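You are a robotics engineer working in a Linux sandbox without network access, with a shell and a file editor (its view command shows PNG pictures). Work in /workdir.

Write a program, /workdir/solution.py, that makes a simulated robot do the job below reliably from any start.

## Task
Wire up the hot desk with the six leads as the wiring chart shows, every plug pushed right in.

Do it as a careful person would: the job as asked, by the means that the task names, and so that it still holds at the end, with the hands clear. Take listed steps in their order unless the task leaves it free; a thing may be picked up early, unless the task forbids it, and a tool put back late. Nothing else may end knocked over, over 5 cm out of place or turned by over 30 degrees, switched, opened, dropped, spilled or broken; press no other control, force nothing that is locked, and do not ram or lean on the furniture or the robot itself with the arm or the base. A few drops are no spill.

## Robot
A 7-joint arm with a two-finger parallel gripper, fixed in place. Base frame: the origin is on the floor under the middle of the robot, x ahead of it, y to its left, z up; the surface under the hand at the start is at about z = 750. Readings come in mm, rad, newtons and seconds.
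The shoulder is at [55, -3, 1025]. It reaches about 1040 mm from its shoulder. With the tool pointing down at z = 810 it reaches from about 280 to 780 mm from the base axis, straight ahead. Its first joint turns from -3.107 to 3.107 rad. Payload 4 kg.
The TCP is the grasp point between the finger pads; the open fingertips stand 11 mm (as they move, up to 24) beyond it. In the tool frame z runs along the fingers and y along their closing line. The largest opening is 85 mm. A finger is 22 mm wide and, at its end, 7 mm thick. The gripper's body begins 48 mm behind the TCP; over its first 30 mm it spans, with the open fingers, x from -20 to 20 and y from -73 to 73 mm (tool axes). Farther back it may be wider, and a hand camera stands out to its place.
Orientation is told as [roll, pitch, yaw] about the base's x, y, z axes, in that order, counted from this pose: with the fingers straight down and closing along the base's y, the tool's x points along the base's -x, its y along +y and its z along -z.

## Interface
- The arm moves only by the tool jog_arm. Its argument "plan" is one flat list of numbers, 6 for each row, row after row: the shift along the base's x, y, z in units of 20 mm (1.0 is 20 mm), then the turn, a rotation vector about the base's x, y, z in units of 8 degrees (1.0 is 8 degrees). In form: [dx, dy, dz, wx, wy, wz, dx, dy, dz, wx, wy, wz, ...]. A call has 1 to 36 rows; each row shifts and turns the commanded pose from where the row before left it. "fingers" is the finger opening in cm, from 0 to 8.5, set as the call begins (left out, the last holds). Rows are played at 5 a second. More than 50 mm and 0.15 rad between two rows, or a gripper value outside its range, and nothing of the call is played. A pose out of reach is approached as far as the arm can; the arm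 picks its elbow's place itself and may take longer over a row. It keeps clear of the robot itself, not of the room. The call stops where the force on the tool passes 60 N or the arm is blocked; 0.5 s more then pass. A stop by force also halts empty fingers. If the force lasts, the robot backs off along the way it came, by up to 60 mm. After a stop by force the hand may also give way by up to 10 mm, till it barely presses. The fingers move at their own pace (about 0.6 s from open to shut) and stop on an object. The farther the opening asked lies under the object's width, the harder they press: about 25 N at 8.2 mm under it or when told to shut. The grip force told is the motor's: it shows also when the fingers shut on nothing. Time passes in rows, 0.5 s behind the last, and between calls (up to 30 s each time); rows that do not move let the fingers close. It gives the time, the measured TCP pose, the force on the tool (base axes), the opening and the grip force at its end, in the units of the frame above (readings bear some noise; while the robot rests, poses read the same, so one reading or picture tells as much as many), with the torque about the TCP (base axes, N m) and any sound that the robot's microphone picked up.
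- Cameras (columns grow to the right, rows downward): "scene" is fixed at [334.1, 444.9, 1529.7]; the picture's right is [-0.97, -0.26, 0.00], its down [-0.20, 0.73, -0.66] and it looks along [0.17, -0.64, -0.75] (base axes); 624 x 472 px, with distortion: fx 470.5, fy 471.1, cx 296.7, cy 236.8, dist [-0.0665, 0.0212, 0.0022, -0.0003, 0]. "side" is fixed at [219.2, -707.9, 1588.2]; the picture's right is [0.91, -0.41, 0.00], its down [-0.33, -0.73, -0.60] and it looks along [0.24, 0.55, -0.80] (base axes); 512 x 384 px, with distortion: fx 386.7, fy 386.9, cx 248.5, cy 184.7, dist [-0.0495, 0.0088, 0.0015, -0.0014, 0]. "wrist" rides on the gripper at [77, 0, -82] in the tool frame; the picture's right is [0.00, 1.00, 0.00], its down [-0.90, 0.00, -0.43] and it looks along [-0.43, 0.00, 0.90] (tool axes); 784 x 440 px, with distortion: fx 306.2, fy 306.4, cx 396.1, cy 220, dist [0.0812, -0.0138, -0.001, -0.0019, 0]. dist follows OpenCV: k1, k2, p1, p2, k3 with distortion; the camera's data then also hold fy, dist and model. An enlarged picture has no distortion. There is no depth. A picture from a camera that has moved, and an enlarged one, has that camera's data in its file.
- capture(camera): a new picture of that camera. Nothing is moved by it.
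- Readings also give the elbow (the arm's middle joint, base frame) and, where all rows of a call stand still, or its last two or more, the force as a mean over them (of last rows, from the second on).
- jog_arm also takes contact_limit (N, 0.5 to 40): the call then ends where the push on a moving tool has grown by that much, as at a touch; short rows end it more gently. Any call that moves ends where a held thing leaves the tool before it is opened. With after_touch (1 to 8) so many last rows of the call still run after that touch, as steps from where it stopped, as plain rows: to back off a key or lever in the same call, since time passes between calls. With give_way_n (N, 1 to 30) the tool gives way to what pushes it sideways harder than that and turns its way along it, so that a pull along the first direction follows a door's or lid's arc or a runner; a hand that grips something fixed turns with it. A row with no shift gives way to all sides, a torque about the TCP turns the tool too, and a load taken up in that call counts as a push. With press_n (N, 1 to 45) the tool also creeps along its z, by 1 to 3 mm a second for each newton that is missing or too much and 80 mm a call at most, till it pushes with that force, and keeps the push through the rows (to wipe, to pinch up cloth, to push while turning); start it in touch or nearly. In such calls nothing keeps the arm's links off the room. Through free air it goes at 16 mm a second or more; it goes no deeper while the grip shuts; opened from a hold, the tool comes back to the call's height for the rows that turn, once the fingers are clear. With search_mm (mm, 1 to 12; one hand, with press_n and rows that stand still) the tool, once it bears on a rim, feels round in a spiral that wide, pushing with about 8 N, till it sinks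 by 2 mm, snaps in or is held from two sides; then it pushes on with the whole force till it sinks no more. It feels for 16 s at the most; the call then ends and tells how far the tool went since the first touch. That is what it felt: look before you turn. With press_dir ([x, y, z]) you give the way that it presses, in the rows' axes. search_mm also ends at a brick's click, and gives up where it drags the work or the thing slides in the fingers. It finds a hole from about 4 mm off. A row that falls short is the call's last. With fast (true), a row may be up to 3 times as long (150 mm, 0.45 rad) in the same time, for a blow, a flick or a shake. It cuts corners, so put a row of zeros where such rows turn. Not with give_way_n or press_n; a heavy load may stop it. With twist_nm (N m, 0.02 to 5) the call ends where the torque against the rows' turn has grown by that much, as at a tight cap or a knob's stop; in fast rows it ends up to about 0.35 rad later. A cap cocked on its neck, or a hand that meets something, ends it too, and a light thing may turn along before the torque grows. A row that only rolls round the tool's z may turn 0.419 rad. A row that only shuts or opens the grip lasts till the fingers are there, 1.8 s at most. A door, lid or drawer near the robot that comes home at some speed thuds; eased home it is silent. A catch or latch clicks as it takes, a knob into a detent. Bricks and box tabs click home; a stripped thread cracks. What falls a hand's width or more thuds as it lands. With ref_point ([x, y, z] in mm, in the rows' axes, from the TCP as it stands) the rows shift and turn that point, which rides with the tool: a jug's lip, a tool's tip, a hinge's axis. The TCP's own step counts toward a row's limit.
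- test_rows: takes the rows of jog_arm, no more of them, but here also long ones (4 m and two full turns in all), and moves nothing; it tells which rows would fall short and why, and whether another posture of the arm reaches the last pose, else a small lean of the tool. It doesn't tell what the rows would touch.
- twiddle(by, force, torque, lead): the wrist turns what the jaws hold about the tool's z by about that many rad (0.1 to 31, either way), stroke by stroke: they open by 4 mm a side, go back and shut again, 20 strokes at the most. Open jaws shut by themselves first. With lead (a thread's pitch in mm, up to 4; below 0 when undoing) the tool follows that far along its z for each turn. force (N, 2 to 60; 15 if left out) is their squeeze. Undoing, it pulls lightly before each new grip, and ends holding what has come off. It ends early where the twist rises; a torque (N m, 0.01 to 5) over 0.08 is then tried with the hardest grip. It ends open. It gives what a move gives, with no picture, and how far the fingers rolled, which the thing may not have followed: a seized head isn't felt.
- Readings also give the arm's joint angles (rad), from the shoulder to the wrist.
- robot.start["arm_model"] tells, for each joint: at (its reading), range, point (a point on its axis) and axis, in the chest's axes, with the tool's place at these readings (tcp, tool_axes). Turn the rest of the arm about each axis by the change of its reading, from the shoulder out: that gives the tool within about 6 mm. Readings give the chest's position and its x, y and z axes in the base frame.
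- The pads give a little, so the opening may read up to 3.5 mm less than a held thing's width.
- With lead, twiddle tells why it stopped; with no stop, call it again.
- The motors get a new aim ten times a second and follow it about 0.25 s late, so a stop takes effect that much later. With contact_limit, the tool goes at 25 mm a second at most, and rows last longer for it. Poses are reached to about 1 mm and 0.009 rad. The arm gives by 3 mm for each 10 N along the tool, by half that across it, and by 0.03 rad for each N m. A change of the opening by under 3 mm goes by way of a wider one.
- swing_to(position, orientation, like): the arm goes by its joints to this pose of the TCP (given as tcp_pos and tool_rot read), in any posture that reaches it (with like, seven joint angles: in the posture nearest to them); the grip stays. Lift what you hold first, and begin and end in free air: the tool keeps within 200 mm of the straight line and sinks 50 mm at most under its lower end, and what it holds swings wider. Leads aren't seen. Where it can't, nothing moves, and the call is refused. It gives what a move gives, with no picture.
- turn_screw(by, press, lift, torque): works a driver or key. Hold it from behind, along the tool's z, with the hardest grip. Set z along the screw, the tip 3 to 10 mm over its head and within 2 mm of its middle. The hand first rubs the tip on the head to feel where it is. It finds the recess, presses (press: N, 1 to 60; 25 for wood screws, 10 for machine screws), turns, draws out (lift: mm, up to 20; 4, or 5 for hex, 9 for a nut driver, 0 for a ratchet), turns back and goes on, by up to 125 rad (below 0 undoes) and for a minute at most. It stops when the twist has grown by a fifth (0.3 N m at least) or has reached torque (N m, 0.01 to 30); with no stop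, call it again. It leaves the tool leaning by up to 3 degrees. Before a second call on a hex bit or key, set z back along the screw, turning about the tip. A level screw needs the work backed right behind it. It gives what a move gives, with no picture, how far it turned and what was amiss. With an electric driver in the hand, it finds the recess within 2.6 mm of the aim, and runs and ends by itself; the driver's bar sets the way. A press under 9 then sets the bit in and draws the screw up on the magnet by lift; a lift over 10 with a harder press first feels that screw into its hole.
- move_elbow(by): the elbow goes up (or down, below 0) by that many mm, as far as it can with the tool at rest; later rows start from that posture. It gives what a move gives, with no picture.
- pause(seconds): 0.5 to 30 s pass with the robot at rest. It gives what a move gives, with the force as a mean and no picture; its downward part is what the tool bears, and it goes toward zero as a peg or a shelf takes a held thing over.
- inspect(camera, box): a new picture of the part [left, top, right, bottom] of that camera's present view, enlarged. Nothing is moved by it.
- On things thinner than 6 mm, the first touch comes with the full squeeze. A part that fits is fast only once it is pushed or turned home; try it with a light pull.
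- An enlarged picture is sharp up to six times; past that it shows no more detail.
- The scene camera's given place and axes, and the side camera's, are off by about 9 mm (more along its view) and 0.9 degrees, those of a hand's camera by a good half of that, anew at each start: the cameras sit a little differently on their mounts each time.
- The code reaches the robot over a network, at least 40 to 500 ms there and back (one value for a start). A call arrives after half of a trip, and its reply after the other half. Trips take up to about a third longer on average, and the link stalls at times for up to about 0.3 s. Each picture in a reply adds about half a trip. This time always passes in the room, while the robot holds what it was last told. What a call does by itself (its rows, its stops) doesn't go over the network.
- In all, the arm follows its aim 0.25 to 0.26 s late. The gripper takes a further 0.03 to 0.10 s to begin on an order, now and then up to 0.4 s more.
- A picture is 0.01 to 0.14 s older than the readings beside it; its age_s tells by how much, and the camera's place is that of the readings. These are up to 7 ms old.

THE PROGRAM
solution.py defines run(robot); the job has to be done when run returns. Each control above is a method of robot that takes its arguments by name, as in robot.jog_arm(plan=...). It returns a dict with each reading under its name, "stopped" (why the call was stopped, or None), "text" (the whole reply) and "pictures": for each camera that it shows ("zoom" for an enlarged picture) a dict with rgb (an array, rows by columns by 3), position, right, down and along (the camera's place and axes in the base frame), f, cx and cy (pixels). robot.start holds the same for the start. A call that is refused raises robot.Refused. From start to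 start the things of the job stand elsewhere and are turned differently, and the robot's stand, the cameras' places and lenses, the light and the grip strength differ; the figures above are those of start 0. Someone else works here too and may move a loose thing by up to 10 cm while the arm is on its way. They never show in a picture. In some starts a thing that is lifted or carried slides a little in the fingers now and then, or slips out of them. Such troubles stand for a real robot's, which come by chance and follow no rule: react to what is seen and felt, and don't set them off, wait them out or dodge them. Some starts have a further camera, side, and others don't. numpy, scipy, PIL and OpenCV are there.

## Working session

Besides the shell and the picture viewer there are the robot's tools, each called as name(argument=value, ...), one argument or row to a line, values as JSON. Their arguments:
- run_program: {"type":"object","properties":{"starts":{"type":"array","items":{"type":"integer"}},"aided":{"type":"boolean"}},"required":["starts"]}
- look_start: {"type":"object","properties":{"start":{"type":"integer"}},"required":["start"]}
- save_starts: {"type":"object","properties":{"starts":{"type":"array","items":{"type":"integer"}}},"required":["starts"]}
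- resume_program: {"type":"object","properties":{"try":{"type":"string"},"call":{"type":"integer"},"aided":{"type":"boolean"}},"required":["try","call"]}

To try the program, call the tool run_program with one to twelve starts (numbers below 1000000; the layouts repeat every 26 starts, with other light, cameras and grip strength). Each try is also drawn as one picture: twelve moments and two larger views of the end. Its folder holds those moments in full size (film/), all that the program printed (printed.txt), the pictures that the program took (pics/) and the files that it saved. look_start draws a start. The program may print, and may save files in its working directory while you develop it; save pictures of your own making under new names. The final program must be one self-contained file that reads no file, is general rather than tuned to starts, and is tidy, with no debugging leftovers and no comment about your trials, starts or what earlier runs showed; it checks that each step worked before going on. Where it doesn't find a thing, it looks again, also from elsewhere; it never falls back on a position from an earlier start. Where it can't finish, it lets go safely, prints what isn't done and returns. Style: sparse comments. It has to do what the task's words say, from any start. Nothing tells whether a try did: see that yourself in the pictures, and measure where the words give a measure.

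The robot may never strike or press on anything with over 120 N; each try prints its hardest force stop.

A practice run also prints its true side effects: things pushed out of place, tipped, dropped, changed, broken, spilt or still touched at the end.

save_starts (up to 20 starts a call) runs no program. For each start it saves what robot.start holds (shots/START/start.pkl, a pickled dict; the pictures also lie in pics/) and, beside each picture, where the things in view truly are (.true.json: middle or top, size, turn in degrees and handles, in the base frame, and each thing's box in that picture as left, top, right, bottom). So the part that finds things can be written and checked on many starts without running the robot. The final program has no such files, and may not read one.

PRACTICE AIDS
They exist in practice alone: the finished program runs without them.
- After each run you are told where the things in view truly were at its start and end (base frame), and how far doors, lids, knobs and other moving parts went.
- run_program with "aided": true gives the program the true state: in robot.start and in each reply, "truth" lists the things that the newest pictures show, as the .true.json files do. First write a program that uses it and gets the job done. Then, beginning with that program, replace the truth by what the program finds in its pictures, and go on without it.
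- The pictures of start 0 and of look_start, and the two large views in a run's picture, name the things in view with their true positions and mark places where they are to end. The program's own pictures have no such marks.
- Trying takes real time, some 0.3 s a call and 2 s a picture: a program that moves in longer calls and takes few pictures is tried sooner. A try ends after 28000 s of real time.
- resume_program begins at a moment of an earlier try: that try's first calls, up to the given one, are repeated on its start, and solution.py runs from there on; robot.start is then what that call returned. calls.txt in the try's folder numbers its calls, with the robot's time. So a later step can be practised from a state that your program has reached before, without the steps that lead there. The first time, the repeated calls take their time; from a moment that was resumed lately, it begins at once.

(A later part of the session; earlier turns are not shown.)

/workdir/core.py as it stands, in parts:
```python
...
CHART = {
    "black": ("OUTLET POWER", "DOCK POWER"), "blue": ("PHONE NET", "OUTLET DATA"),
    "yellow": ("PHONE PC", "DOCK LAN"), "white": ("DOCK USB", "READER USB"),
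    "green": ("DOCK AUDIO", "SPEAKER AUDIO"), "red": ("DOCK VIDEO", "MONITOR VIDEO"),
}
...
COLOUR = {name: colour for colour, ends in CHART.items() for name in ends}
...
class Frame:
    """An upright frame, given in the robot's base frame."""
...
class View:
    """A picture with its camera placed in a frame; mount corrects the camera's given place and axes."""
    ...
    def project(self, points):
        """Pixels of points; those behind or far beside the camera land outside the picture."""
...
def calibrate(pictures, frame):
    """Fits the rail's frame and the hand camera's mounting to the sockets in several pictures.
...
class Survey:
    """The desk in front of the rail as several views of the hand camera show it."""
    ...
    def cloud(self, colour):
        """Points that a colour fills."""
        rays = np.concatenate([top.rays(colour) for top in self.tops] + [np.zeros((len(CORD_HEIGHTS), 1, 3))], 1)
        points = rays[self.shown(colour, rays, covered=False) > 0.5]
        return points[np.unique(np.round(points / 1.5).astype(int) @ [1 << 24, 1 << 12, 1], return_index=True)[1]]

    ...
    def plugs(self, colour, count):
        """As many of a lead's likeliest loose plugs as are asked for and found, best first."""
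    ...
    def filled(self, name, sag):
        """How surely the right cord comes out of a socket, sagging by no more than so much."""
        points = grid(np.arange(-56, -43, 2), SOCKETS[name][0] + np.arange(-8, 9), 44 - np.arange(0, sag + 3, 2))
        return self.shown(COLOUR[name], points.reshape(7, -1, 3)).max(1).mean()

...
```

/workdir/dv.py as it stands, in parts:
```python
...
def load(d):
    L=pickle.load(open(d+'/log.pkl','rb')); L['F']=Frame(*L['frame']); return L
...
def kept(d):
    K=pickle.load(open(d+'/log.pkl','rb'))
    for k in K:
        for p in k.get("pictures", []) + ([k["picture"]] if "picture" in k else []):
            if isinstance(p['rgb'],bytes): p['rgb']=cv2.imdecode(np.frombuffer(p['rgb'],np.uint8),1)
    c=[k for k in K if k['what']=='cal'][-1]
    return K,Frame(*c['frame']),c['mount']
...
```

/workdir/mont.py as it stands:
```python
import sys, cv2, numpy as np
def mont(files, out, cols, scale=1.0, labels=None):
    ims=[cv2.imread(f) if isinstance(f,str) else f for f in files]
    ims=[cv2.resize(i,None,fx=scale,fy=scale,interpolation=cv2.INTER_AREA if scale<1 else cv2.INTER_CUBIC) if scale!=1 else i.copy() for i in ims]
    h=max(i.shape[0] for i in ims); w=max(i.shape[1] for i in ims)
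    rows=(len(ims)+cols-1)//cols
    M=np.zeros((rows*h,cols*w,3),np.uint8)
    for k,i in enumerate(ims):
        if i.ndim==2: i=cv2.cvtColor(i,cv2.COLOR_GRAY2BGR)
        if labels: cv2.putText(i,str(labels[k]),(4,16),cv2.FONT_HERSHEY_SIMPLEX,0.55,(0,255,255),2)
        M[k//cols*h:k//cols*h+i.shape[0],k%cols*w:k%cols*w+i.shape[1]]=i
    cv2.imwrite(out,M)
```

```bash
cd /workdir && sed -n 615,1048p solution.py; cat src/z_dev.py; cat build.sh; ls
```

```text
# ---------------------------------------------------------------- the arm

class Arm:
    """Moves the tool and takes pictures, all in the frame that it was last given."""

    def __init__(self, robot):
        self.robot, self.reading = robot, robot.start
        self.frame, self.mount = Frame(), np.zeros(6)
        self.aim = self.base_pose()
        self.sounds = ""
        model = robot.start["arm_model"]
        joints = np.array(model["point"], float)
        self.shoulder = joints[1] + robot.start["chest position"]
        self.hand_length = np.linalg.norm(joints[5] - model["tcp"])

    def base_pose(self):
        axes = Rotation.from_euler("xyz", self.reading["tool_rot"]).as_matrix() @ FINGERS_DOWN
        return np.array(self.reading["tcp_pos"], float), axes

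    def pose(self):
        place, axes = self.base_pose()
        return self.frame.from_base(place), self.frame.axes.T @ axes

    def aimed(self):
        return self.frame.from_base(self.aim[0]), self.frame.axes.T @ self.aim[1]

    def in_posture(self):
        """Whether the elbow is up and the wrist is turned over, which is the posture that serves the whole rail."""
        joints = self.reading["joint angles"]
        return joints[1] > 0 and joints[2] > -0.8 and joints[4] > 1 and joints[5] < 0

    def stretch(self, place, axes):
        """How far the wrist is from the shoulder at this pose."""
        return np.linalg.norm(self.frame.to_base(place - axes[:, 2] * self.hand_length) - self.shoulder)

    def reaches(self, place, axes):
        return 265 < self.stretch(place, axes) < 722

    def can_follow(self, poses):
        """Whether the arm reaches all along the straight lines between poses."""
        wrists = np.array([self.frame.to_base(place - axes[:, 2] * self.hand_length) for place, axes in poses])
        between = np.linspace(wrists[:-1], wrists[1:], 9) - self.shoulder
        return all(self.reaches(*pose) for pose in poses) and np.linalg.norm(between, axis=-1).min() > 250

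    def follow(self, poses, step=48.0, wait=0, rest=0, fingers=None, **options):
        """Goes through poses in straight lines, with still rows before and after; False if it was stopped."""
        rows = [np.zeros(6)] * wait
        for place, axes in poses:
            target = self.frame.to_base(place), self.frame.axes @ axes
            shift, spin = target[0] - self.aim[0], rotvec(target[1] @ self.aim[1].T)
            count = int(np.ceil(max(np.linalg.norm(shift) / step, np.linalg.norm(spin) / min(0.14, step / 150), 1)))
            rows += [np.r_[shift / 20, np.degrees(spin) / 8] / count] * count
            self.aim = target
        rows += [np.zeros(6)] * rest
        if fingers is not None:
            options["fingers"] = float(np.clip(fingers / 10, 0, 8.5))
        for first in range(0, len(rows), 36):
            self.reading = self.robot.jog_arm(plan=np.ravel(rows[first:first + 36]).tolist(), **options)
            self.sounds += str(self.reading.get("heard", ""))
            if self.reading["stopped"] or "out of reach" in self.reading["text"]:
                self.aim = self.base_pose()
                return False
        return True

    def move(self, place, axes=None, **options):
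        return self.follow([(np.asarray(place, float), self.aimed()[1] if axes is None else axes)], **options)

    def settle(self, place, axes):
        """Corrects the aim until the tool really is at a pose."""
        for _ in range(4):
            at, turned = self.pose()
            miss, spin = place - at, rotvec(axes @ turned.T)
            if np.abs(miss[1:]).max() < 0.5 and np.linalg.norm(spin) < 0.012:
                break
            aim = self.aimed()
            self.move(aim[0] + 0.8 * miss, rotation(0.8 * spin) @ aim[1], rest=2)

    def shift(self, by, **options):
        return self.move(self.aimed()[0] + by, **options)

    def grip(self, opening):
        self.shift(np.zeros(3), rest=2, fingers=opening)

    def correct(self, place, axes, **options):
        """Like move, but reckoned from where the tool is rather than where it was sent."""
        self.aim = self.base_pose()
        return self.move(place, axes, **options)

    def swing(self, place, axes, like):
        target = self.frame.to_base(place), self.frame.axes @ axes
        angles = Rotation.from_matrix(target[1] @ FINGERS_DOWN).as_euler("xyz")
        self.reading = self.robot.swing_to(position=target[0].tolist(), orientation=angles.tolist(), like=like)
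        self.aim = self.base_pose()

    def slide_frame(self, left):
        """Takes the rail and the camera to lie so much farther to the left than was thought."""
        self.frame = Frame(*self.frame.to_base([0, left, 0]), self.frame.yaw)
        self.mount = self.mount + [left, 0, 0, 0, 0, 0]

    def picture(self, camera="wrist"):
        return self.robot.capture(camera=camera)["pictures"][camera]


# ---------------------------------------------------------------- what to do next

# with aside, shut fingers come down that far off and ease raised cords away before they open
Grip = namedtuple("Grip", "place axes width opening aside", defaults=[None])
Pull = namedtuple("Pull", "grip place axes goal")
LANE, CARRY_Z, HOVER, DRAG_Z, RAISED_Z = -85.0, 68.0, 62.0, 6.0, 18.0
LEAD_SPAN, MOST_YAW = 335.0, 120.0
NOTHING = np.zeros((0, 3))


def seat(name):
    """Where the centre of a plug is when it is right in."""
    return socket_place(name) - [BODY / 2, 0, 0]


def seated_parts(name, cord):
    """Points that fill a seated plug and a length of its cord."""
    kind = SOCKETS[name][1]
    parts = ((BODY, kind.width / 2, kind.height / 2), (BODY + SLEEVE + cord, 3.5, 3.5))
    return socket_place(name) + np.vstack([block((-x, 0), (-y, y), (-z, z), 4) for x, y, z in parts])


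def approach(hold, name):
    """Tool poses that bring a plug from over the other leads to just before its socket."""
    before = seat(name) - [SOCKETS[name][1].tip + 5, 0, 0]
    place, axes = hold.tool_pose(np.r_[before[:2], CARRY_Z])
    return [(np.r_[LANE, place[1:]], axes), (place, axes), hold.tool_pose(before)]


def carry_path(plug, hold, name, aside=None):
    """Tool poses that lift a plug over the other leads and set it before its socket."""
    starts = [plug.centre] if aside is None else [plug.centre + UP * DRAG_Z, plug.centre + UP * DRAG_Z + aside]
    out = [hold.tool_pose(centre, plug.yaw) for centre in (*starts, np.r_[starts[-1][:2], CARRY_Z])]
    return [*out, (np.r_[LANE, out[-1][0][1:]], out[-1][1]), *approach(hold, name)]


def loop_of(colour):
    """About where a lead will hang once both its plugs are in: middle, half span and depth."""
    left, right = (SOCKETS[name][0] for name in CHART[colour])
    return (left + right) / 2, (left - right) / 2, 245 - 0.21 * (left - right)


def hindrance(colour, plug):
    """How much the finished loop of one lead would hinder the fetching of another's plug."""
    middle, half, depth = loop_of(colour)
    out = np.linspace(0, 1, 40) ** 0.6
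    side = half * (1 - out ** 2.2) ** 0.7
    x, y = plug.centre[0], abs(plug.centre[1] - middle)
    distance = np.hypot(x + out * depth, y - side).min()
    travel = abs(plug.centre[1] - loop_of(plug.colour)[0])
    inside = y < np.interp(-x, out * depth, side, right=-1)
    return np.clip((45 - distance) / 27, 0, 1) + inside * (0.15 + travel / 600)


class DistanceMap:
    """How far spots on the desk are from the nearest of some points, seen from above."""

    def __init__(self, points):
        free = np.ones((int(-DESK_FRONT), int(DESK_LEFT - DESK_RIGHT)), np.uint8)
        cells = np.clip(np.round(points[:, :2] - TopView.CORNER).astype(int), 0, np.array(free.shape) - 1)
        free[tuple(cells.T)] = 0
        crowd = cv2.boxFilter(1 - free, -1, (7, 7), normalize=False)
        self.distances = cv2.distanceTransform(free | (crowd < 3), cv2.DIST_L2, 5)

    def __call__(self, spots):
        cells = np.moveaxis(spots[..., :2] - TopView.CORNER, -1, 0)
        return map_coordinates(self.distances, cells, order=1, mode="nearest")

    def plug_room(self, kind, centres, yaws):
        """The room that the fingers would have round plugs."""
        ways = np.stack([np.cos(np.radians(yaws)), np.sin(np.radians(yaws))], -1)
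        needs = ((-14, 10), (-6, 13), (4, 13), (12, 7), (BODY / 2 + kind.tip - 4, 2))
        return np.min([self(centres + ways * along) - kind.width / 2 - need for along, need in needs], 0)


class Desk:
    """What a survey found, and the ways to take hold of it."""

    def __init__(self, survey, arm, wired, tried, last_seen):
        self.arm, self.wired, self.lodged, self.plugs = arm, set(wired), [], {}
        for colour, names in CHART.items():
            empty = [name for name in names if name not in wired]
            doubtful = [name for name in names if name in wired and survey.filled(name, 6) < 0.4]
            plugs = survey.plugs(colour, len(empty + doubtful)) if empty + doubtful else []
            come_out = doubtful[:sum(plug.score > 0.5 for plug in plugs[len(empty):])]
            missing = max(len(empty) - sum(plug.score > SURE for plug in plugs), 0)
            lodged = [name for name in empty if name in tried and survey.filled(name, 20) > 0.5][:missing]
            self.wired, self.lodged = self.wired.difference(come_out), self.lodged + lodged
            self.plugs[colour] = self.completed(survey, colour, plugs[:len(self.empty(colour))], last_seen[colour])
        self.covering = {colour: set().union(*map(survey.lying_on, plugs)) for colour, plugs in self.plugs.items()}
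        self.cords = survey.cords(sum(self.plugs.values(), []))
        # the rail's foot lies in deep shadow
        self.cords["black"] = self.cords["black"][self.cords["black"][:, 0] < -16 - self.cords["black"][:, 2] * 0.7]
        self.seated = np.vstack([NOTHING] + [seated_parts(name, 0) for name in self.wired])
        self.stiff = np.vstack([NOTHING] + [seated_parts(name, 20) for name in self.wired])

    def completed(self, survey, colour, plugs, earlier):
        """The plugs found; one that is hidden or barely seen is taken from the last look, or guessed from its cord."""
        likely, faint = [[plug for plug in plugs if (plug.score > LIKELY) == high] for high in (True, False)]
        missing = len(self.empty(colour)) - len(likely)

        def gap(old):
            return min([np.linalg.norm(old.centre - plug.centre) for plug in likely], default=np.inf)

        lost = [old for old in sorted(earlier, key=gap, reverse=True)[:missing] if old.score and gap(old) > 20]
        recalled = [plug for plug in map(survey.recall, lost) if plug]
        if len(recalled) == missing:
            return likely + recalled
        known = [plug for plug in plugs if plug.score > SURE]
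        known += [Plug(colour, seat(name), 0.0) for name in CHART[colour] if name in self.wired]
        guess = survey.far_end(known[0]) if len(known) == 1 else None
        if guess is None or (faint and np.linalg.norm(guess.centre - faint[0].centre) < 50):
            return plugs
        return likely + [guess]

    def empty(self, colour):
        return [name for name in CHART[colour] if name not in self.wired and name not in self.lodged]

    def all_found(self, colour):
        return sum(plug.score > 0 for plug in self.plugs[colour]) == len(self.empty(colour))

    def others(self, plug):
        """For each colour, the points that are neither this plug nor the cord behind it."""
        found, kind = {}, KIND[plug.colour]
        for colour, points in self.cords.items():
            off = cKDTree(plug.course[:, :2]).query(points[:, :2])[0]
            if colour == plug.colour:
                blur = 0 if plug.score > SURE else 14
                points = points[(off > 6 + 0.6 * points[:, 2]) & ~covers(plug, points, 20 + blur, blur * 1.3)]
            elif colour == "black":
                shadow = (off < 6) | covers(plug, points, BODY / 2 + SLEEVE, kind.width / 2 + 2.5)
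                points = points[~shadow | (points[:, 2] > 7)]
            stubs = [seated_parts(name, 24) for name in CHART[colour] if name in self.wired]
            parts = [part for other in self.plugs[colour] if other is not plug for part in plug_parts(other)]
            found[colour] = np.vstack([points, *stubs, *parts])
        return found

    def fits(self, place, axes, opening):
        """Whether the hand can come down to this pose."""
        return (all(self.arm.reaches(at, axes) and clears_fixtures(at, axes, opening)
                    for at in (place, place - axes[:, 2] * HOVER / 2, place - axes[:, 2] * HOVER))
                and clears_points(self.seated, place, axes, opening))

    def poses(self, plug, name, backs=(0,)):
        """Poses of the hand from which a plug can be picked up, carried and put into its socket, best first."""
        width = KIND[plug.colour].width
        for back, lean in itertools.product(backs, (15, 20, 10, 25, 30, 5, 35, 40, 44, 47)):
            pose = grasp_pose(plug, lean, back)
            hold = Hold(plug, *pose)
            home = hold.tool_pose(seat(name))
            if (abs(plug.yaw) < MOST_YAW and self.fits(*pose, width + 9) and self.arm.reaches(*home)
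                    and self.arm.can_follow(carry_path(plug, hold, name)) and clears_fixtures(*home, width)):
                yield pose

    @staticmethod
    def nose_room(plug, points):
        kind = KIND[plug.colour]
        local = (points - plug.centre) @ turn(plug.yaw) - [BODY / 2 + kind.tip / 2 - 3, 0, 0]
        return room(local, [kind.tip / 2 + 3, kind.tip_w / 2])

    def way_in(self, plug, raised, place, axes):
        """The least shift of a plug that takes it and the shut fingers out from under raised cords, or None."""
        kind = KIND[plug.colour]
        near = raised[np.linalg.norm(raised[:, :2] - plug.centre[:2], axis=1) < 110]
        for aside in sorted(grid(np.arange(-32, 17, 4), np.arange(-28, 29, 4), [0]), key=np.linalg.norm):
            local = (near - plug.centre - aside) @ turn(plug.yaw) - [kind.tip / 2, 0, 0]
            nose = plug.centre + aside + heading(plug.yaw) * (BODY / 2 + kind.tip)
            if (room(local, [BODY / 2 + kind.tip / 2, kind.width / 2]) > 1 and (aside[0] <= 0 or nose[0] < -12)
                    and finger_room(near, place + aside, axes, 2) > 2 and self.fits(place + aside, axes, kind.width)):
                return aside
        return None

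    def grasp(self, plug, name, slack):
        """A grip with which the plug can go straight to its socket, or None. slack is how much may be brushed."""
        points, width, grips = np.vstack(list(self.others(plug).values())), KIND[plug.colour].width, []
        low, raised = points[points[:, 2] < RAISED_Z], points[points[:, 2] >= RAISED_Z]
        if plug.score < SURE - slack / 50 or self.nose_room(plug, low) < -slack:
            return None
        for rank, pose in enumerate(self.poses(plug, name, (0, 4, 8) if slack > 3 else (0,))):
            for opening, price in ((width + 9, 0), (width + 6, 0.8)):
< truncated lines 284-290 >
....linalg.norm(aside) / 15
                elif overhead > -slack:
                    price += 2 - overhead
                else:
                    continue
                grips.append((spare - price - rank / 10, Grip(*pose, width, opening, aside)))
            if grips and grips[0][0] >= 2:
                break
        return max(grips, key=lambda option: option[0], default=(0, None))[1]

    def blocks(self, plug):
        """The colours that are in the way of the fingers at a plug."""
        pose, opening = grasp_pose(plug, 15), KIND[plug.colour].width + 6
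        return {colour for colour, points in self.others(plug).items()
                if min(finger_room(points, *pose, opening), self.nose_room(plug, points)) < 0}

    def order(self):
        """The unfinished leads: begun ones first, the rest so that they hinder each other least."""
        begun = [colour for colour in CHART if len(self.empty(colour)) == 1]
        rest = [colour for colour in CHART if len(self.empty(colour)) == 2]
        blocks = {colour: [self.blocks(plug) for plug in self.plugs[colour]] for colour in rest}
        ways = {colour: sum(loop_of(colour)[0] - plug.centre[1] for plug in self.plugs[colour]) / 2 for colour in rest}
        cost = {(first, later): sum(hindrance(first, plug) for plug in self.plugs[later])
                + np.clip(abs(ways[first]) / 100 - 1, 0, 1.5) * (later in self.covering[first])
                + 0.8 * sum(later in colours for colours in blocks[first])
                + 2 * (self.all_found(later) and not self.all_found(first))
                for first, later in itertools.permutations(rest, 2)}
        best = min(itertools.permutations(rest), key=lambda order: sum(map(cost.get, itertools.combinations(order, 2))))
        return begun + list(best)

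    def pairs(self, colour):
        """Plugs that may go next, each with its socket, so that the lead's ends don't cross."""
        plugs, names = self.plugs[colour], self.empty(colour)
        if len(plugs) < 2:
            return [(plug, min(names, key=lambda name: abs(SOCKETS[name][0] - plug.centre[1]))) for plug in plugs]
        leftward = np.cross(UP, heading(plugs[0].yaw) + heading(plugs[1].yaw) + heading(0) / 2)
        plugs = sorted(plugs, key=lambda plug: -plug.centre @ leftward)
        outward = [side * (SOCKETS[name][0] - plug.centre[1]) for plug, name, side in zip(plugs, names, (1, -1))]
        return [(plugs[k], names[k]) for k in np.argsort(outward)[::-1] if outward[k] >= min(max(outward), -10)]

    def handles(self, plug, points, slack):
        """Grips with room on a plug and its cord, nearest first: distance from the plug, spot, heading, grip."""
        kind, last = KIND[plug.colour], -99
        spots = [(back, plug.centre - heading(plug.yaw) * back, plug.yaw) for back in (0, 7, 14) if plug.score > SURE]
        spots += [(22 + 5 * k, np.r_[plug.course[k, :2], 0], wrap(plug.course[k - 2:k + 3, 2].mean()))
                  for k in range(3, len(plug.course) - 2) if plug.course[k - 1:k + 2, 3].min() > 0.4]
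        # the cord of a plug that is only guessed at may be off the desk, and then its place is less sure
        margins = (8,) if plug.score else (40, 24)
        for back, spot, yaw in spots:
            width = kind.width if back < 20 else 2 * kind.cord
            if back < last + 20:
                continue
            facings = [facing for facing in sorted((yaw, wrap(yaw + 180)), key=abs) if abs(facing) < MOST_YAW]
            for margin, lean, facing in itertools.product(margins, (0, 15, -15, 30, -30, 45), facings):
                grip = Grip(*pinch_pose(spot + heading(facing) * PAD, facing, lean), width, width + margin)
                if finger_room(points, *grip[:2], grip.opening) > 0.5 - slack and self.fits(*grip[:2], grip.opening):
                    last = back
                    yield back, spot[:2], facing, grip
                    break

    def pull(self, plug, name, slack, tried):
        """A way to drag a plug to where it can be grasped, or None. It avoids the ways that were tried."""
        kind, others = KIND[plug.colour], self.others(plug)
        points = np.vstack(list(others.values()))
        tied = np.vstack([NOTHING] + [others[c] for c in CHART if c != plug.colour and len(self.empty(c)) < 2])
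        anything, low = DistanceMap(points), DistanceMap(points[points[:, 2] < RAISED_Z])
        loose, taut = DistanceMap(points[points[:, 2] > DRAG_Z]), DistanceMap(tied[tied[:, 2] > DRAG_Z + 1])
        ties = [socket_place(other)[:2] for other in CHART[plug.colour] if other in self.wired]
        # once a lead's other end is in, the plug springs back from a turn and from part of a shift
        most = np.array([0] if (ties and abs(plug.yaw) < 100) or not plug.score else [0, 30, 60, 100])
        stops = (-1, -3) if ties else (-1,)
        moves = grid(np.arange(-150, 151, 10), np.arange(-150, 151, 10), np.unique(np.clip(-plug.yaw, -most, most)))
        shifts, spins, steps = moves[:, :2], moves[:, 2], np.linspace(0.1, 1, 10)
        lengths, options = np.linalg.norm(shifts, axis=1), []
        for back, spot, facing, grip in itertools.islice(self.handles(plug, points, slack), 5):
            outcomes = follow_cord(plug, spot, np.interp(back, [20, 110], [0, 1]), shifts, spins, steps)
            spare = np.min([bonus + distances.plug_room(kind, centres[k], yaws[k]) for centres, yaws in outcomes
                            for k in stops for distances, bonus in ((low, 0), (anything, 8))], 0)
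            centres, yaws = np.mean([o[0] for o in outcomes], 0), np.mean([o[1][-1] for o in outcomes], 0)
            hands, goals = spot + steps[:, None, None] * shifts, centres[-1]
            strained = np.maximum.accumulate(taut(hands) < min(13, taut(spot[None])[0] - 1)).mean(0) * lengths
            brushed = (0.2 * np.clip((14 - loose(hands)) / 10, 0, 1)
                       + 0.25 * np.clip(1 - (low(centres) - 2) / (kind.width / 2), 0, 1)).mean(0) * lengths
            merit = (np.minimum(spare, 14 + 6 * len(tried)) - brushed - strained - 0.03 * lengths - 0.06 * back
                     - 0.06 * np.abs(yaws) - 0.02 * np.abs(spins) - 0.01 * np.abs(goals[:, 1] - SOCKETS[name][0])
                     - 0.3 * np.clip(goals[:, 0] + 65, 0, None) - 0.3 * np.clip(-215 - goals[:, 0], 0, None))
            for tie in ties:
                spans = np.linalg.norm(goals - tie, axis=1), np.linalg.norm(hands[-1] - tie, axis=1) + back - 70
                merit -= np.clip(np.max(spans, 0) - LEAD_SPAN, 0, None)
            for earlier in tried:
                merit -= (10 * np.clip(1 - np.linalg.norm(goals - earlier.goal, axis=1) / 40, 0, 1)
                          + 5 * (np.linalg.norm(grip.place - earlier.grip.place) < 10))
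            allowed = ((lengths > 15) & (np.abs(facing + spins) < MOST_YAW) & (hands[-1, :, 0] > DESK_FRONT + 25)
                       & (strained <= slack) & (merit > -4 - 3 * slack))
            best = [k for k in np.argsort(-merit) if allowed[k]][:150]
            options += [(merit[k], grip, spot, moves[k], goals[k], yaws[k]) for k in best]
        for _, grip, spot, move, goal, yaw in sorted(options, key=lambda option: -option[0]):
            pivot, spin = np.r_[spot, 0], turn(move[2])
            place, axes = pivot + np.r_[move[:2], 0] + spin @ (grip.place - pivot), spin @ grip.axes
            moved = plug._replace(centre=np.r_[goal, plug.centre[2]], yaw=yaw)
            needs_more = abs(yaw) >= MOST_YAW or not plug.score
            if self.fits(place, axes, grip.opening) and (needs_more or any(self.poses(moved, name))):
                return Pull(grip, place, axes, goal)
        return None

    def resting_places(self, plug, name):
        """Spots before a socket where a held plug can be laid down, the freest first."""
        points = np.vstack([points for colour, points in self.cords.items() if colour != plug.colour]
                           + [part for plugs in self.plugs.values() for other in plugs if other is not plug
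                              for part in plug_parts(other)])
        spots = grid(np.arange(-170, -74, 8), SOCKETS[name][0] + np.arange(-64, 65, 8), [KIND[plug.colour].height / 2])
        spare = DistanceMap(points).plug_room(KIND[plug.colour], spots[:, :2], np.zeros(len(spots)))
        return spots[np.argsort(0.04 * np.linalg.norm(spots - seat(name), axis=1) - np.minimum(spare, 16))]


def follow_cord(plug, spot, slackness, shifts, spins, steps):
    """Two guesses at a plug's centres and yaws as a spot on its cord is moved: stiffly, and trailing."""
    arm = complex(*(plug.centre[:2] - spot)) + 1e-6
    hands = complex(*spot) + steps[:, None] * (shifts @ [1, 1j])
    stiff, trailing, last = np.radians(steps[:, None] * spins), [], np.full(len(shifts), complex(*plug.centre[:2]))
    for at in hands:
        trailing.append(np.angle((last - at) / arm))
        last = at + arm * np.exp(1j * trailing[-1])
    guesses = []
    for angles in (stiff, stiff + slackness * (np.array(trailing) - stiff)):
        centres = hands + arm * np.exp(1j * angles)
        guesses.append((np.stack([centres.real, centres.imag], -1), plug.yaw + np.degrees(angles)))
    return guesses


# ---------------------------------------------------------------- the job

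SOCKET_VIEWS = ((-110, -260, 90, -25, 25), (-110, -150, 85, 25, 25), (-90, 0, 95, 0, 0),
                (-110, 130, 85, -30, 20), (-100, 230, 90, 30, 5), (-110, 380, 85, -10, 22))
# x, z and the ys of the tool for a look at the rail, and for a survey; the later surveys serve for another look
OVERVIEW = (-160, 290, (350, 150, -50, -250))
SURVEYS = ((-160, 240, (350, 150, -50, -250)), (-215, 270, (430, 240, 50, -140, -330)),
           (-130, 200, (400, 240, 80, -80, -240, -360)))
# where else to try, sideways and up, when a plug's tip meets the socket's rim
NUDGES = ((0, 0), (0, 2.5), (0, -2.5), (-2, 1), (2, 1), (0, 5))
# how much the fingers may brush other cords, from the best way to the last resort
SLACKS = (0, 3, 8, 20)
MOST_STEPS, MOST_PRESSES = 80, 4




import pickle, time
np.set_printoptions(precision=1, suppress=True, linewidth=200, legacy="1.25")
KEPT, LINES, COUNT, SHOTS = [], [], [0], []
def log(*a):
    LINES.append(f"[{COUNT[0]}] " + " ".join(str(x) for x in a))
def hook(cls, name, before=None, after=None):
    f = getattr(cls, name)
    def g(self, *a, **k):
        if before: before(self, *a, **k)
        r = f(self, *a, **k)
        if after: after(self, r, *a, **k)
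        return r
    setattr(cls, name, g)
def lean_of(axes): return round(np.degrees(np.arccos(-axes[2, 2] * 0.99999)))
def force(arm): return np.array(arm.reading["contact_force"], float) @ arm.frame.axes
STATE = {}
def pre_survey(job, kind):
    SHOTS.clear(); STATE["wired"] = set(job.wired)
def post_survey(job, desk, kind):
    KEPT.append(dict(what="survey", pictures=list(SHOTS), wired=STATE["wired"], call=COUNT[0], frame=(*job.arm.frame.origin, job.arm.frame.yaw), mount=job.arm.mount))
    if desk.wired != STATE["wired"] or desk.lodged: log("CAME OUT", STATE["wired"] - desk.wired, "LODGED", desk.lodged)
    log("survey", sum(k["what"] == "survey" for k in KEPT) - 1, *[f"{c}:" + str([(int(p.centre[0]), int(p.centre[1]), int(p.yaw), round(p.score, 2)) for p in P]).replace(" ", "") for c, P in desk.plugs.items() if desk.empty(c)])
def post_locate(job, r):
    arm = job.arm
    KEPT.append(dict(what="cal", frame=(*arm.frame.origin, arm.frame.yaw), mount=arm.mount, start={k: v for k, v in job.robot.start.items() if k != "pictures"}))
    log("cal", r, arm.frame.origin, round(arm.frame.yaw, 2))
hook(Arm, "picture", after=lambda arm, r, *a: SHOTS.append(dict(r)))
hook(Job, "survey", pre_survey, post_survey)
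hook(Job, "locate_rail", after=post_locate)
hook(Job, "take_posture", lambda job: log("SWING"))
hook(Desk, "order", after=lambda desk, r: log("order", r))
hook(Desk, "pull", after=lambda desk, r, plug, name, slack, tried: r and log("PULL", plug.colour, plug.centre[:2], round(plug.yaw), round(plug.score, 2), "at", r.grip.place[:2], "by", (r.place - r.grip.place)[:2], "spin", round(np.degrees(rotvec(r.axes @ r.grip.axes.T)[2])), "slack", slack))
hook(Job, "plug_in", lambda job, desk, plug, grip, name: log("PLUG", plug.colour, plug.centre[:2], round(plug.yaw), round(plug.score, 2), name, "lean", lean_of(grip.axes), "op", grip.opening, "" if grip.aside is None else f"aside {grip.aside}"),
     lambda job, r, desk, plug, grip, name: name in job.wired or log("SETBACK"))
hook(Job, "take", after=lambda job, r, grip: log("take err" if r else "TAKE FAILED", job.arm.pose()[0] - grip.place, "open", job.arm.reading["opening"], "of", grip.width))
hook(Job, "push", after=lambda job, r, way, limit: log("push", way, job.arm.pose()[0], force(job.arm), job.arm.reading["opening"], repr(job.arm.sounds)))
hook(Job, "rock", after=lambda job, r, name: log("rock", name, r))
hook(Job, "refit", lambda job, desk, name: log("REFIT", name))
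hook(Job, "lay_down", lambda job, desk, plug, hold, name: log("LAY DOWN", name))
hook(Job, "draw_free", lambda job, desk, name, side, limit: log("FREE", name, side, limit))
hook(Job, "press_again", after=lambda job, r, name: r or log("LOOSE", name))
hook(Job, "let_go", lambda job, opening: log("let go", job.arm.pose()[0], job.arm.reading["opening"], (job.arm.reading["stopped"] or "")[:60]))
plain_run = run
def run(robot):
    for name in ("jog_arm", "capture", "swing_to"):
        def wrapped(f=getattr(robot, name), **k):
            r = f(**k); COUNT[0] += 1
            if r.get("stopped") and "changed by" not in r["stopped"]: log("STOP", r["stopped"][:90])
            return r
        setattr(robot, name, wrapped)
    try:
        plain_run(robot)
    finally:
        log("surveys", sum("] survey" in l for l in LINES), "pulls", sum("PULL" in l for l in LINES), "setbacks", sum("SETBACK" in l for l in LINES), "out", sum("CAME" in l for l in LINES))
        open("log.txt", "w").write("\n".join(LINES))
        for k in KEPT:
            for p in k.get("pictures", []):
                if not isinstance(p["rgb"], bytes): p["rgb"] = cv2.imencode(".png", p["rgb"])[1].tobytes()
        pickle.dump(KEPT, open("log.pkl", "wb"))
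        print(LINES[-1])
cd /workdir
python3 - <<'P'
import glob
parts = [open(p).read().strip("\n") for p in sorted(glob.glob("src/[a-y]_*.py"))]
open("core.py", "w").write("\n\n\n".join(parts) + "\n")
P
if [ -z "$1" ]; then cp core.py solution.py; else cat core.py $1 > solution.py; fi
base.py
build.sh
core.py
crop.py
cz.py
data.py
dev.py
dv.py
ed.py
ev.pkl
fit0.py
kin.py
lg.sh
looks.pkl
m1.png
m2.png
m3.png
mont.py
old
ov.py
pics
q0.npy
r2.py
red_all.png
redcheck.py
rod.py
rough.pkl
rough_all.pkl
rough_all2.pkl
runs
short.py
shots
solution.py
src
st.py
start0
t1.py
t10.py
t11.py
t12.py
t13.py
t14.py
t15.py
t16.py
t17.py
t18.py
t19.py
t2.py
t20.py
t21.py
t22.py
t23.py
t24.py
t25.py
t26.py
t27.py
t28.py
t29.py
t3.py
t30.py
t4.py
t5.py
t6.py
t7.py
t8.py
t9.py
t_rail.py
true_frames.pkl
unused.py
v
```

```bash
cd /workdir && cat dv.py | head -60; cat > t31.py <<'E'
import glob,cv2,numpy as np,json,pickle,sys
import solution as S
np.set_printoptions(precision=1,suppress=True,linewidth=200,legacy="1.25")
def pic(f):
    d=json.load(open(f[:-4]+'.json')); d['rgb']=cv2.imread(f)[...,::-1].copy(); return d
run='runs/049_start518327'
fs=sorted(glob.glob(run+'/pics/*_wrist.png'),key=lambda f:int(f.split('/')[-1].split('_')[0]))
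F=S.Frame(*pickle.load(open('true_frames.pkl','rb'))[518327%26])
F,mount,n=S.calibrate([pic(f) for f in fs[5:11]],F)
print(F.origin,F.yaw,n)
sv=fs[11:]
groups=[sv[i:i+4] for i in range(0,len(sv),4)]
for k in range(12,len(groups)):
    s=S.Survey([S.View(pic(f),F,mount) for f in groups[k]])
    fill={n:round(float(s.filled(n,6)),2) for n in S.SOCKETS}
    low={n:(v,round(float(s.filled(n,20)),2)) for n,v in fill.items() if v<0.6}
    out=[]
    for c in ('yellow','black'):
        if any(S.COLOUR[n]==c for n in low):
            out.append((c,[(int(p.centre[0]),int(p.centre[1]),int(p.yaw),round(p.score,2)) for p in s.plugs(c,1)]))
    print(k,low,out)
E
python3 t31.py
```

```text
import core
from core import *
import pickle,time,glob,json
from mont import mont
np.set_printoptions(precision=1,suppress=True,linewidth=200)
def bgr(a): return np.ascontiguousarray(a[...,::-1])
def load(d):
    L=pickle.load(open(d+'/log.pkl','rb')); L['F']=Frame(*L['frame']); return L
def top(views,z=5,x0=30,x1=-340,y0=520,y1=-480,cell=1.0):
    P=plane([x0,y0,z],[0,-cell,0],[-cell,0,0],(int((x0-x1)/cell),int((y0-y1)/cell)))
    ims=np.array([v.sample(v.rgb,P) for v in views])
    d=np.array([np.where(v.sees(P),np.abs(P[...,1]-v.eye[1]),1e6) for v in views])
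    k=d.argmin(0)
    return np.take_along_axis(ims,k[None,...,None],0)[0]
def kept(d):
    K=pickle.load(open(d+'/log.pkl','rb'))
    for k in K:
        for p in k.get("pictures", []) + ([k["picture"]] if "picture" in k else []):
            if isinstance(p['rgb'],bytes): p['rgb']=cv2.imdecode(np.frombuffer(p['rgb'],np.uint8),1)
    c=[k for k in K if k['what']=='cal'][-1]
    return K,Frame(*c['frame']),c['mount']
def seq(d,out='v/seq.png',cols=2,scale=0.9,sel=None):
    K,F,m=kept(d); ims=[];lab=[]
    for n,k in enumerate(k for k in K if k['what']=='survey'):
        if sel is not None and n not in sel: continue
        ims.append(bgr(top([View(p,F,m) for p in k['pictures']],x0=30,x1=-290))); lab.append(f"{n} [{k.get('call')}] w{len(k['wired'])}")
    mont(ims,out,cols,scale,lab)
[ 305.5 -481.7  749.8] -45.061686867988286 19
12 {'DOCK LAN': (0.0, 0.0), 'DOCK USB': (0.0, 0.0), 'READER USB': (0.0, 0.0)} [('yellow', [(-40, 223, -3, 0.8)])]
13 {'DOCK LAN': (0.0, 0.0), 'READER USB': (0.0, 0.0)} [('yellow', [(-40, 223, -3, 0.8)])]
14 {'DOCK LAN': (0.0, 0.0)} [('yellow', [(-40, 223, -3, 0.8)])]
15 {} []
16 {} []
17 {'DOCK LAN': (0.0, 0.0)} [('yellow', [(-24, 63, -54, 0.73)])]
18 {'DOCK LAN': (0.3, 0.32)} [('yellow', [(-27, 62, -54, 0.74)])]
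19 {'DOCK LAN': (0.0, 0.0)} [('yellow', [(-24, 69, -51, 0.74)])]
20 {'DOCK LAN': (0.0, 0.0)} [('yellow', [(-27, 69, -53, 0.73)])]
21 {'DOCK LAN': (0.0, 0.0)} [('yellow', [(-33, 72, -67, 0.7)])]
22 {'DOCK LAN': (0.57, 0.59)} [('yellow', [(-35, 66, -58, 0.77)])]
23 {'DOCK LAN': (0.0, 0.0)} [('yellow', [(-32, 81, -51, 0.73)])]
24 {'DOCK LAN': (0.0, 0.0)} [('yellow', [(-37, 94, -54, 0.69)])]
25 {'DOCK LAN': (0.0, 0.0)} [('yellow', [(-45, 102, -53, 0.68)])]
26 {'DOCK POWER': (0.29, 0.29), 'DOCK LAN': (0.0, 0.0)} [('yellow', [(-25, 132, -33, 0.61)]), ('black', [(-148, 250, 94, 0.26)])]
27 {'DOCK POWER': (0.34, 0.34), 'DOCK LAN': (0.0, 0.0)} [('yellow', [(-28, 122, -41, 0.69)]), ('black', [(-150, 230, 124, 0.3)])]
28 {'DOCK POWER': (0.3, 0.3), 'DOCK LAN': (0.0, 0.0)} [('yellow', [(-65, 149, -47, 0.73)]), ('black', [(-62, 157, -31, 0.42)])]
29 {'DOCK POWER': (0.29, 0.29), 'DOCK LAN': (0.0, 0.0)} [('yellow', [(-57, 154, -41, 0.76)]), ('black', [(-62, 167, -34, 0.51)])]
30 {'DOCK POWER': (0.29, 0.29), 'DOCK LAN': (0.0, 0.0)} [('yellow', [(-52, 158, -37, 0.69)]), ('black', [(-124, 259, 98, 0.29)])]
31 {'DOCK POWER': (0.29, 0.29), 'DOCK LAN': (0.0, 0.0)} [('yellow', [(-47, 162, -33, 0.69)]), ('black', [(-47, 168, -40, 0.36)])]
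32 {'DOCK POWER': (0.33, 0.33), 'DOCK LAN': (0.0, 0.0)} [('yellow', [(-67, 145, -51, 0.74)]), ('black', [(-72, 161, -43, 0.42)])]
33 {'DOCK POWER': (0.29, 0.29)} [('black', [(-118, 180, 98, 0.42)])]
34 {'DOCK POWER': (0.3, 0.3)} [('black', [(-123, 184, 97, 0.33)])]
35 {'DOCK POWER': (0.31, 0.31)} [('black', [(-123, 184, 95, 0.33)])]
36 {'DOCK POWER': (0.39, 0.39)} [('black', [(-111, 153, -51, 0.41)])]
37 {'DOCK POWER': (0.36, 0.36)} [('black', [(-111, 184, 104, 0.44)])]
38 {'DOCK POWER': (0.36, 0.36)} [('black', [(-114, 193, 92, 0.47)])]
39 {'DOCK POWER': (0.36, 0.36)} [('black', [(-121, 194, 97, 0.4)])]
40 {'DOCK POWER': (0.37, 0.37)} [('black', [(-125, 200, 105, 0.41)])]
41 {'DOCK POWER': (0.37, 0.37)} [('black', [(-119, 200, 93, 0.37)])]
42 {'DOCK POWER': (0.39, 0.39)} [('black', [(-127, 198, 110, 0.4)])]
43 {'DOCK POWER': (0.37, 0.37)} [('black', [(-126, 196, 108, 0.38)])]
44 {'DOCK POWER': (0.37, 0.37)} [('black', [(-127, 198, 105, 0.4)])]
45 {'DOCK POWER': (0.37, 0.37)} [('black', [(-127, 195, 104, 0.42)])]
46 {'DOCK POWER': (0.4, 0.4)} [('black', [(-123, 199, 90, 0.45)])]
47 {'DOCK POWER': (0.42, 0.42)} [('black', [(-133, 203, 77, 0.42)])]
48 {'DOCK POWER': (0.34, 0.34)} [('black', [(-113, 157, -58, 0.35)])]
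49 {'DOCK POWER': (0.43, 0.43)} [('black', [(-125, 203, 90, 0.37)])]
50 {'DOCK POWER': (0.41, 0.41)} [('black', [(-124, 201, 90, 0.36)])]
51 {'DOCK POWER': (0.42, 0.42)} [('black', [(-126, 205, 94, 0.35)])]
52 {'DOCK POWER': (0.43, 0.43)} [('black', [(-126, 205, 98, 0.35)])]
53 {'DOCK POWER': (0.55, 0.55)} [('black', [(-127, 207, 90, 0.33)])]
54 {'DOCK POWER': (0.0, 0.0)} [('black', [(-101, 56, -77, 0.57)])]
55 {'DOCK POWER': (0.08, 0.08)} [('black', [(-125, 200, 110, 0.33)])]
56 {'DOCK POWER': (0.1, 0.1)} [('black', [(-123, 199, 110, 0.34)])]
```

```bash
cd /workdir && cat > t32.py <<'E'
import glob,cv2,numpy as np,json,pickle,sys
import solution as S
from mont import mont
np.set_printoptions(precision=2,suppress=True,linewidth=200,legacy="1.25")
def pic(f):
    d=json.load(open(f[:-4]+'.json')); d['rgb']=cv2.imread(f)[...,::-1].copy(); return d
run='runs/049_start518327'
fs=sorted(glob.glob(run+'/pics/*_wrist.png'),key=lambda f:int(f.split('/')[-1].split('_')[0]))
F=S.Frame(*pickle.load(open('true_frames.pkl','rb'))[518327%26])
F,mount,n=S.calibrate([pic(f) for f in fs[5:11]],F)
sv=fs[11:]
groups=[sv[i:i+4] for i in range(0,len(sv),4)]
ims=[];labs=[]
for k in range(14,33):
    vs=[S.View(pic(f),F,mount) for f in groups[k]]
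    s=S.Survey(vs)
    p=s.plugs('yellow',1)[0]
    c=s.cloud('yellow'); near=c[np.linalg.norm(c[:,:2]-p.centre[:2],axis=1)<30]
    print(k,p.centre,round(p.yaw),round(p.score,2),'cloud z pct',np.percentile(near[:,2],[10,50,90]) if len(near) else None, [int(v.eye[1]) for v in vs])
    if k in (15,17,20,24,28,32):
        for v in sorted(sorted(vs,key=lambda v:abs(v.eye[1]-p.centre[1]))[:3],key=lambda v:-v.eye[1]):
            u,w=v.project(p.centre[None])[0].astype(int)
            pad=cv2.copyMakeBorder(v.rgb,100,100,100,100,cv2.BORDER_CONSTANT)
            t=cv2.resize(pad[w+100-55:w+100+45,u+100-70:u+100+70,::-1],None,fx=3,fy=3,interpolation=cv2.INTER_CUBIC)
            ims.append(np.clip(t*1.3,0,255).astype(np.uint8)); labs.append(f"{k} eye y {int(v.eye[1])}")
mont(ims,'m1.png',3,0.8,labs)
E
python3 t32.py
```

```text
14 [-40.2  223.78   6.  ] -3 0.8 cloud z pct [ 3.  10.  20.5] [-253, -50, 146, 348]
15 [-28.45  54.1    6.  ] -54 0.74 cloud z pct [ 6.5 17.  34.5] [-252, -50, 148, 347]
16 [-32.4   57.16   6.  ] -60 0.74 cloud z pct [ 6.5 20.5 34.5] [348, 149, -52, -252]
17 [-24.75  63.7    6.  ] -54 0.73 cloud z pct [ 6.5 17.  34.5] [348, 146, -51, -249]
18 [-27.01  62.03   6.  ] -54 0.74 cloud z pct [ 6.5 17.  34.5] [348, 147, -51, -254]
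19 [-24.55  69.35   6.  ] -52 0.74 cloud z pct [ 6.5 17.  34.5] [345, 148, -49, -251]
20 [-27.4   69.76   6.  ] -53 0.73 cloud z pct [ 5.8 17.  34.5] [345, 145, -49, -251]
21 [-33.33  72.8    6.  ] -67 0.7 cloud z pct [ 6.5 20.5 38. ] [348, 149, -53, -250]
22 [-35.12  66.12   6.  ] -58 0.77 cloud z pct [ 3.  17.  34.5] [347, 149, -53, -253]
23 [-32.32  81.35   6.  ] -52 0.73 cloud z pct [ 3. 17. 31.] [346, 149, -51, -250]
24 [-37.21  94.29   6.  ] -54 0.69 cloud z pct [ 6.5 17.  31. ] [348, 149, -51, -251]
25 [-45.28 102.31   6.  ] -53 0.68 cloud z pct [ 6.5 17.  31. ] [348, 147, -49, -252]
26 [-25.7  132.39   6.  ] -33 0.61 cloud z pct [ 3.  13.5 24. ] [349, 148, -54, -252]
27 [-28.37 122.76   6.  ] -42 0.69 cloud z pct [ 3.  13.5 27.5] [347, 150, -55, -251]
28 [-65.71 149.86   6.  ] -47 0.73 cloud z pct [ 6.5 20.5 34.5] [347, 148, -53, -251]
29 [-57.6  154.67   6.  ] -42 0.76 cloud z pct [ 6.5 13.5 31. ] [347, 148, -51, -251]
30 [-52.97 158.22   6.  ] -37 0.69 cloud z pct [ 3.  13.5 24. ] [347, 148, -55, -249]
31 [-47.73 162.9    6.  ] -33 0.69 cloud z pct [ 3.  13.5 24. ] [350, 146, -50, -254]
32 [-67.67 145.8    6.  ] -52 0.74 cloud z pct [ 6.5 17.  34.5] [347, 147, -50, -250]
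```

View /workdir/m1.png

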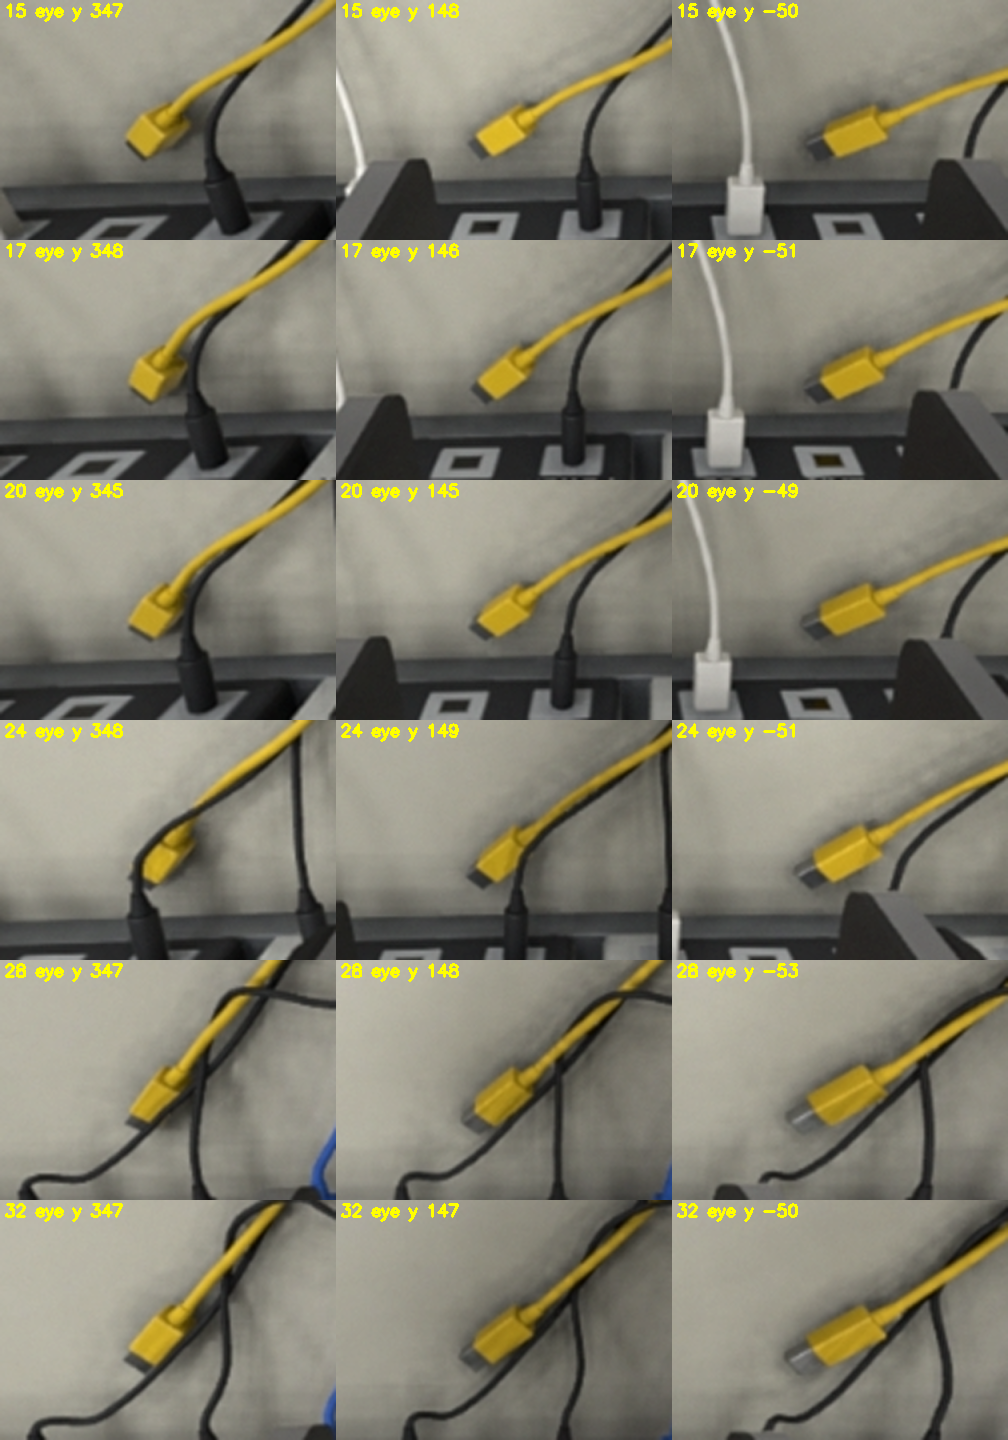

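```bash
cd /workdir && grep -A1 "CAME OUT {" runs/*/log.txt | cut -c1-220 | head -60; ls runs/*/log.pkl | wc -l; ls runs | cut -c1-3 | uniq -c | tr '\n' ' '; nproc
```

```text
runs/016_start7/log.txt:[264] CAME OUT {'DOCK USB'}
runs/016_start7/log.txt-[264] survey 13 yellow:[(-60,352,-8,0.84),(-49,415,-8,0.73)] white:[(-39,-24,27,0.86)] red:[(-194,-94,65,0.87)]
--
runs/017_start4/log.txt:[337] CAME OUT {'MONITOR VIDEO'}
runs/017_start4/log.txt-[337] survey 20 red:[(-41,-314,-27,0.86),(-31,-283,-38,0.81)]
--
runs/028_start14/log.txt:[9] CAME OUT {'OUTLET DATA', 'SPEAKER AUDIO'} LODGED []
runs/028_start14/log.txt-[9] survey 0 blue:[(-53,71,-50,0.87)] yellow:[(-180,350,18,0.8),(-149,211,-14,0.75)] white:[(-118,-346,30,0.82),(-156,-294,28,0.66)] green:[(-119,-60,-53,0.77),(-95,106,-68,0.67)]
--
runs/031_start54/log.txt:[86] CAME OUT {'DOCK POWER'} LODGED []
runs/031_start54/log.txt-[86] survey 4 black:[(-86,159,-90,0.77)] yellow:[(-197,394,31,0.85),(-166,338,28,0.8)] white:[(-146,-285,8,0.84),(-135,-347,7,0.84)] green:[(-112,27,31,0.81),(-79,-27,30,0.79)] red:[(-113,-210,3,
155
      1 003       1 004       1 005       1 006       1 007       1 008       1 009       1 010       4 011       1 012      10 013       1 014       3 015       3 016      12 017       1 018       2 019      12 020      12 021       6 022       8 023       6 024       8 025      12 027       1 028       3 029      12 030      12 031       1 032      12 033      12 034      12 035      12 036      12 037       7 046      12 047      12 048      12 049 2
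```

```bash
cd /workdir && cat > t33.py <<'E'
import glob,sys,numpy as np,pickle
from dv import *
cv2.setNumThreads(1)
runs=sorted(r[:-8] for r in glob.glob('runs/0[34]*/log.pkl'))[int(sys.argv[1])::2]
n=0
for d in runs:
    try: K,F,m=kept(d)
    except Exception as e: continue
    for i,k in enumerate(k for k in K if k['what']=='survey'):
        if not k['wired']: continue
        F=Frame(*k['frame']) if 'frame' in k else F; m=k.get('mount',m)
        s=Survey([View(p,F,m) for p in k['pictures']]); n+=1
        for c,names in CHART.items():
            empty=[x for x in names if x not in k['wired']]
            dbt=[(x,round(float(s.filled(x,6)),2)) for x in names if x in k['wired'] and s.filled(x,6)<0.4]
            if dbt:
                P=s.plugs(c,len(empty+dbt))
                print(d,i,dbt,[round(p.score,2) for p in P[len(empty):]],flush=True)
print('surveys',n)
E
(timeout 560 python3 t33.py 0 > a0.txt 2>&1 &) ; timeout 560 python3 t33.py 1 > a1.txt 2>&1; sleep 10; cat a0.txt a1.txt | wc -l; grep surveys a0.txt a1.txt; cat a0.txt a1.txt | grep -v '\[\]$' | head -80
```

```text
7
a0.txt:surveys 402
a1.txt:surveys 430
runs/031_start54 4 [('DOCK POWER', 0.0)] [0.77]
surveys 402
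runs/047_start100039 16 [('OUTLET DATA', 0.22)] [0.4]
runs/047_start130561 17 [('READER USB', 0.01)] [0.27]
surveys 430
```

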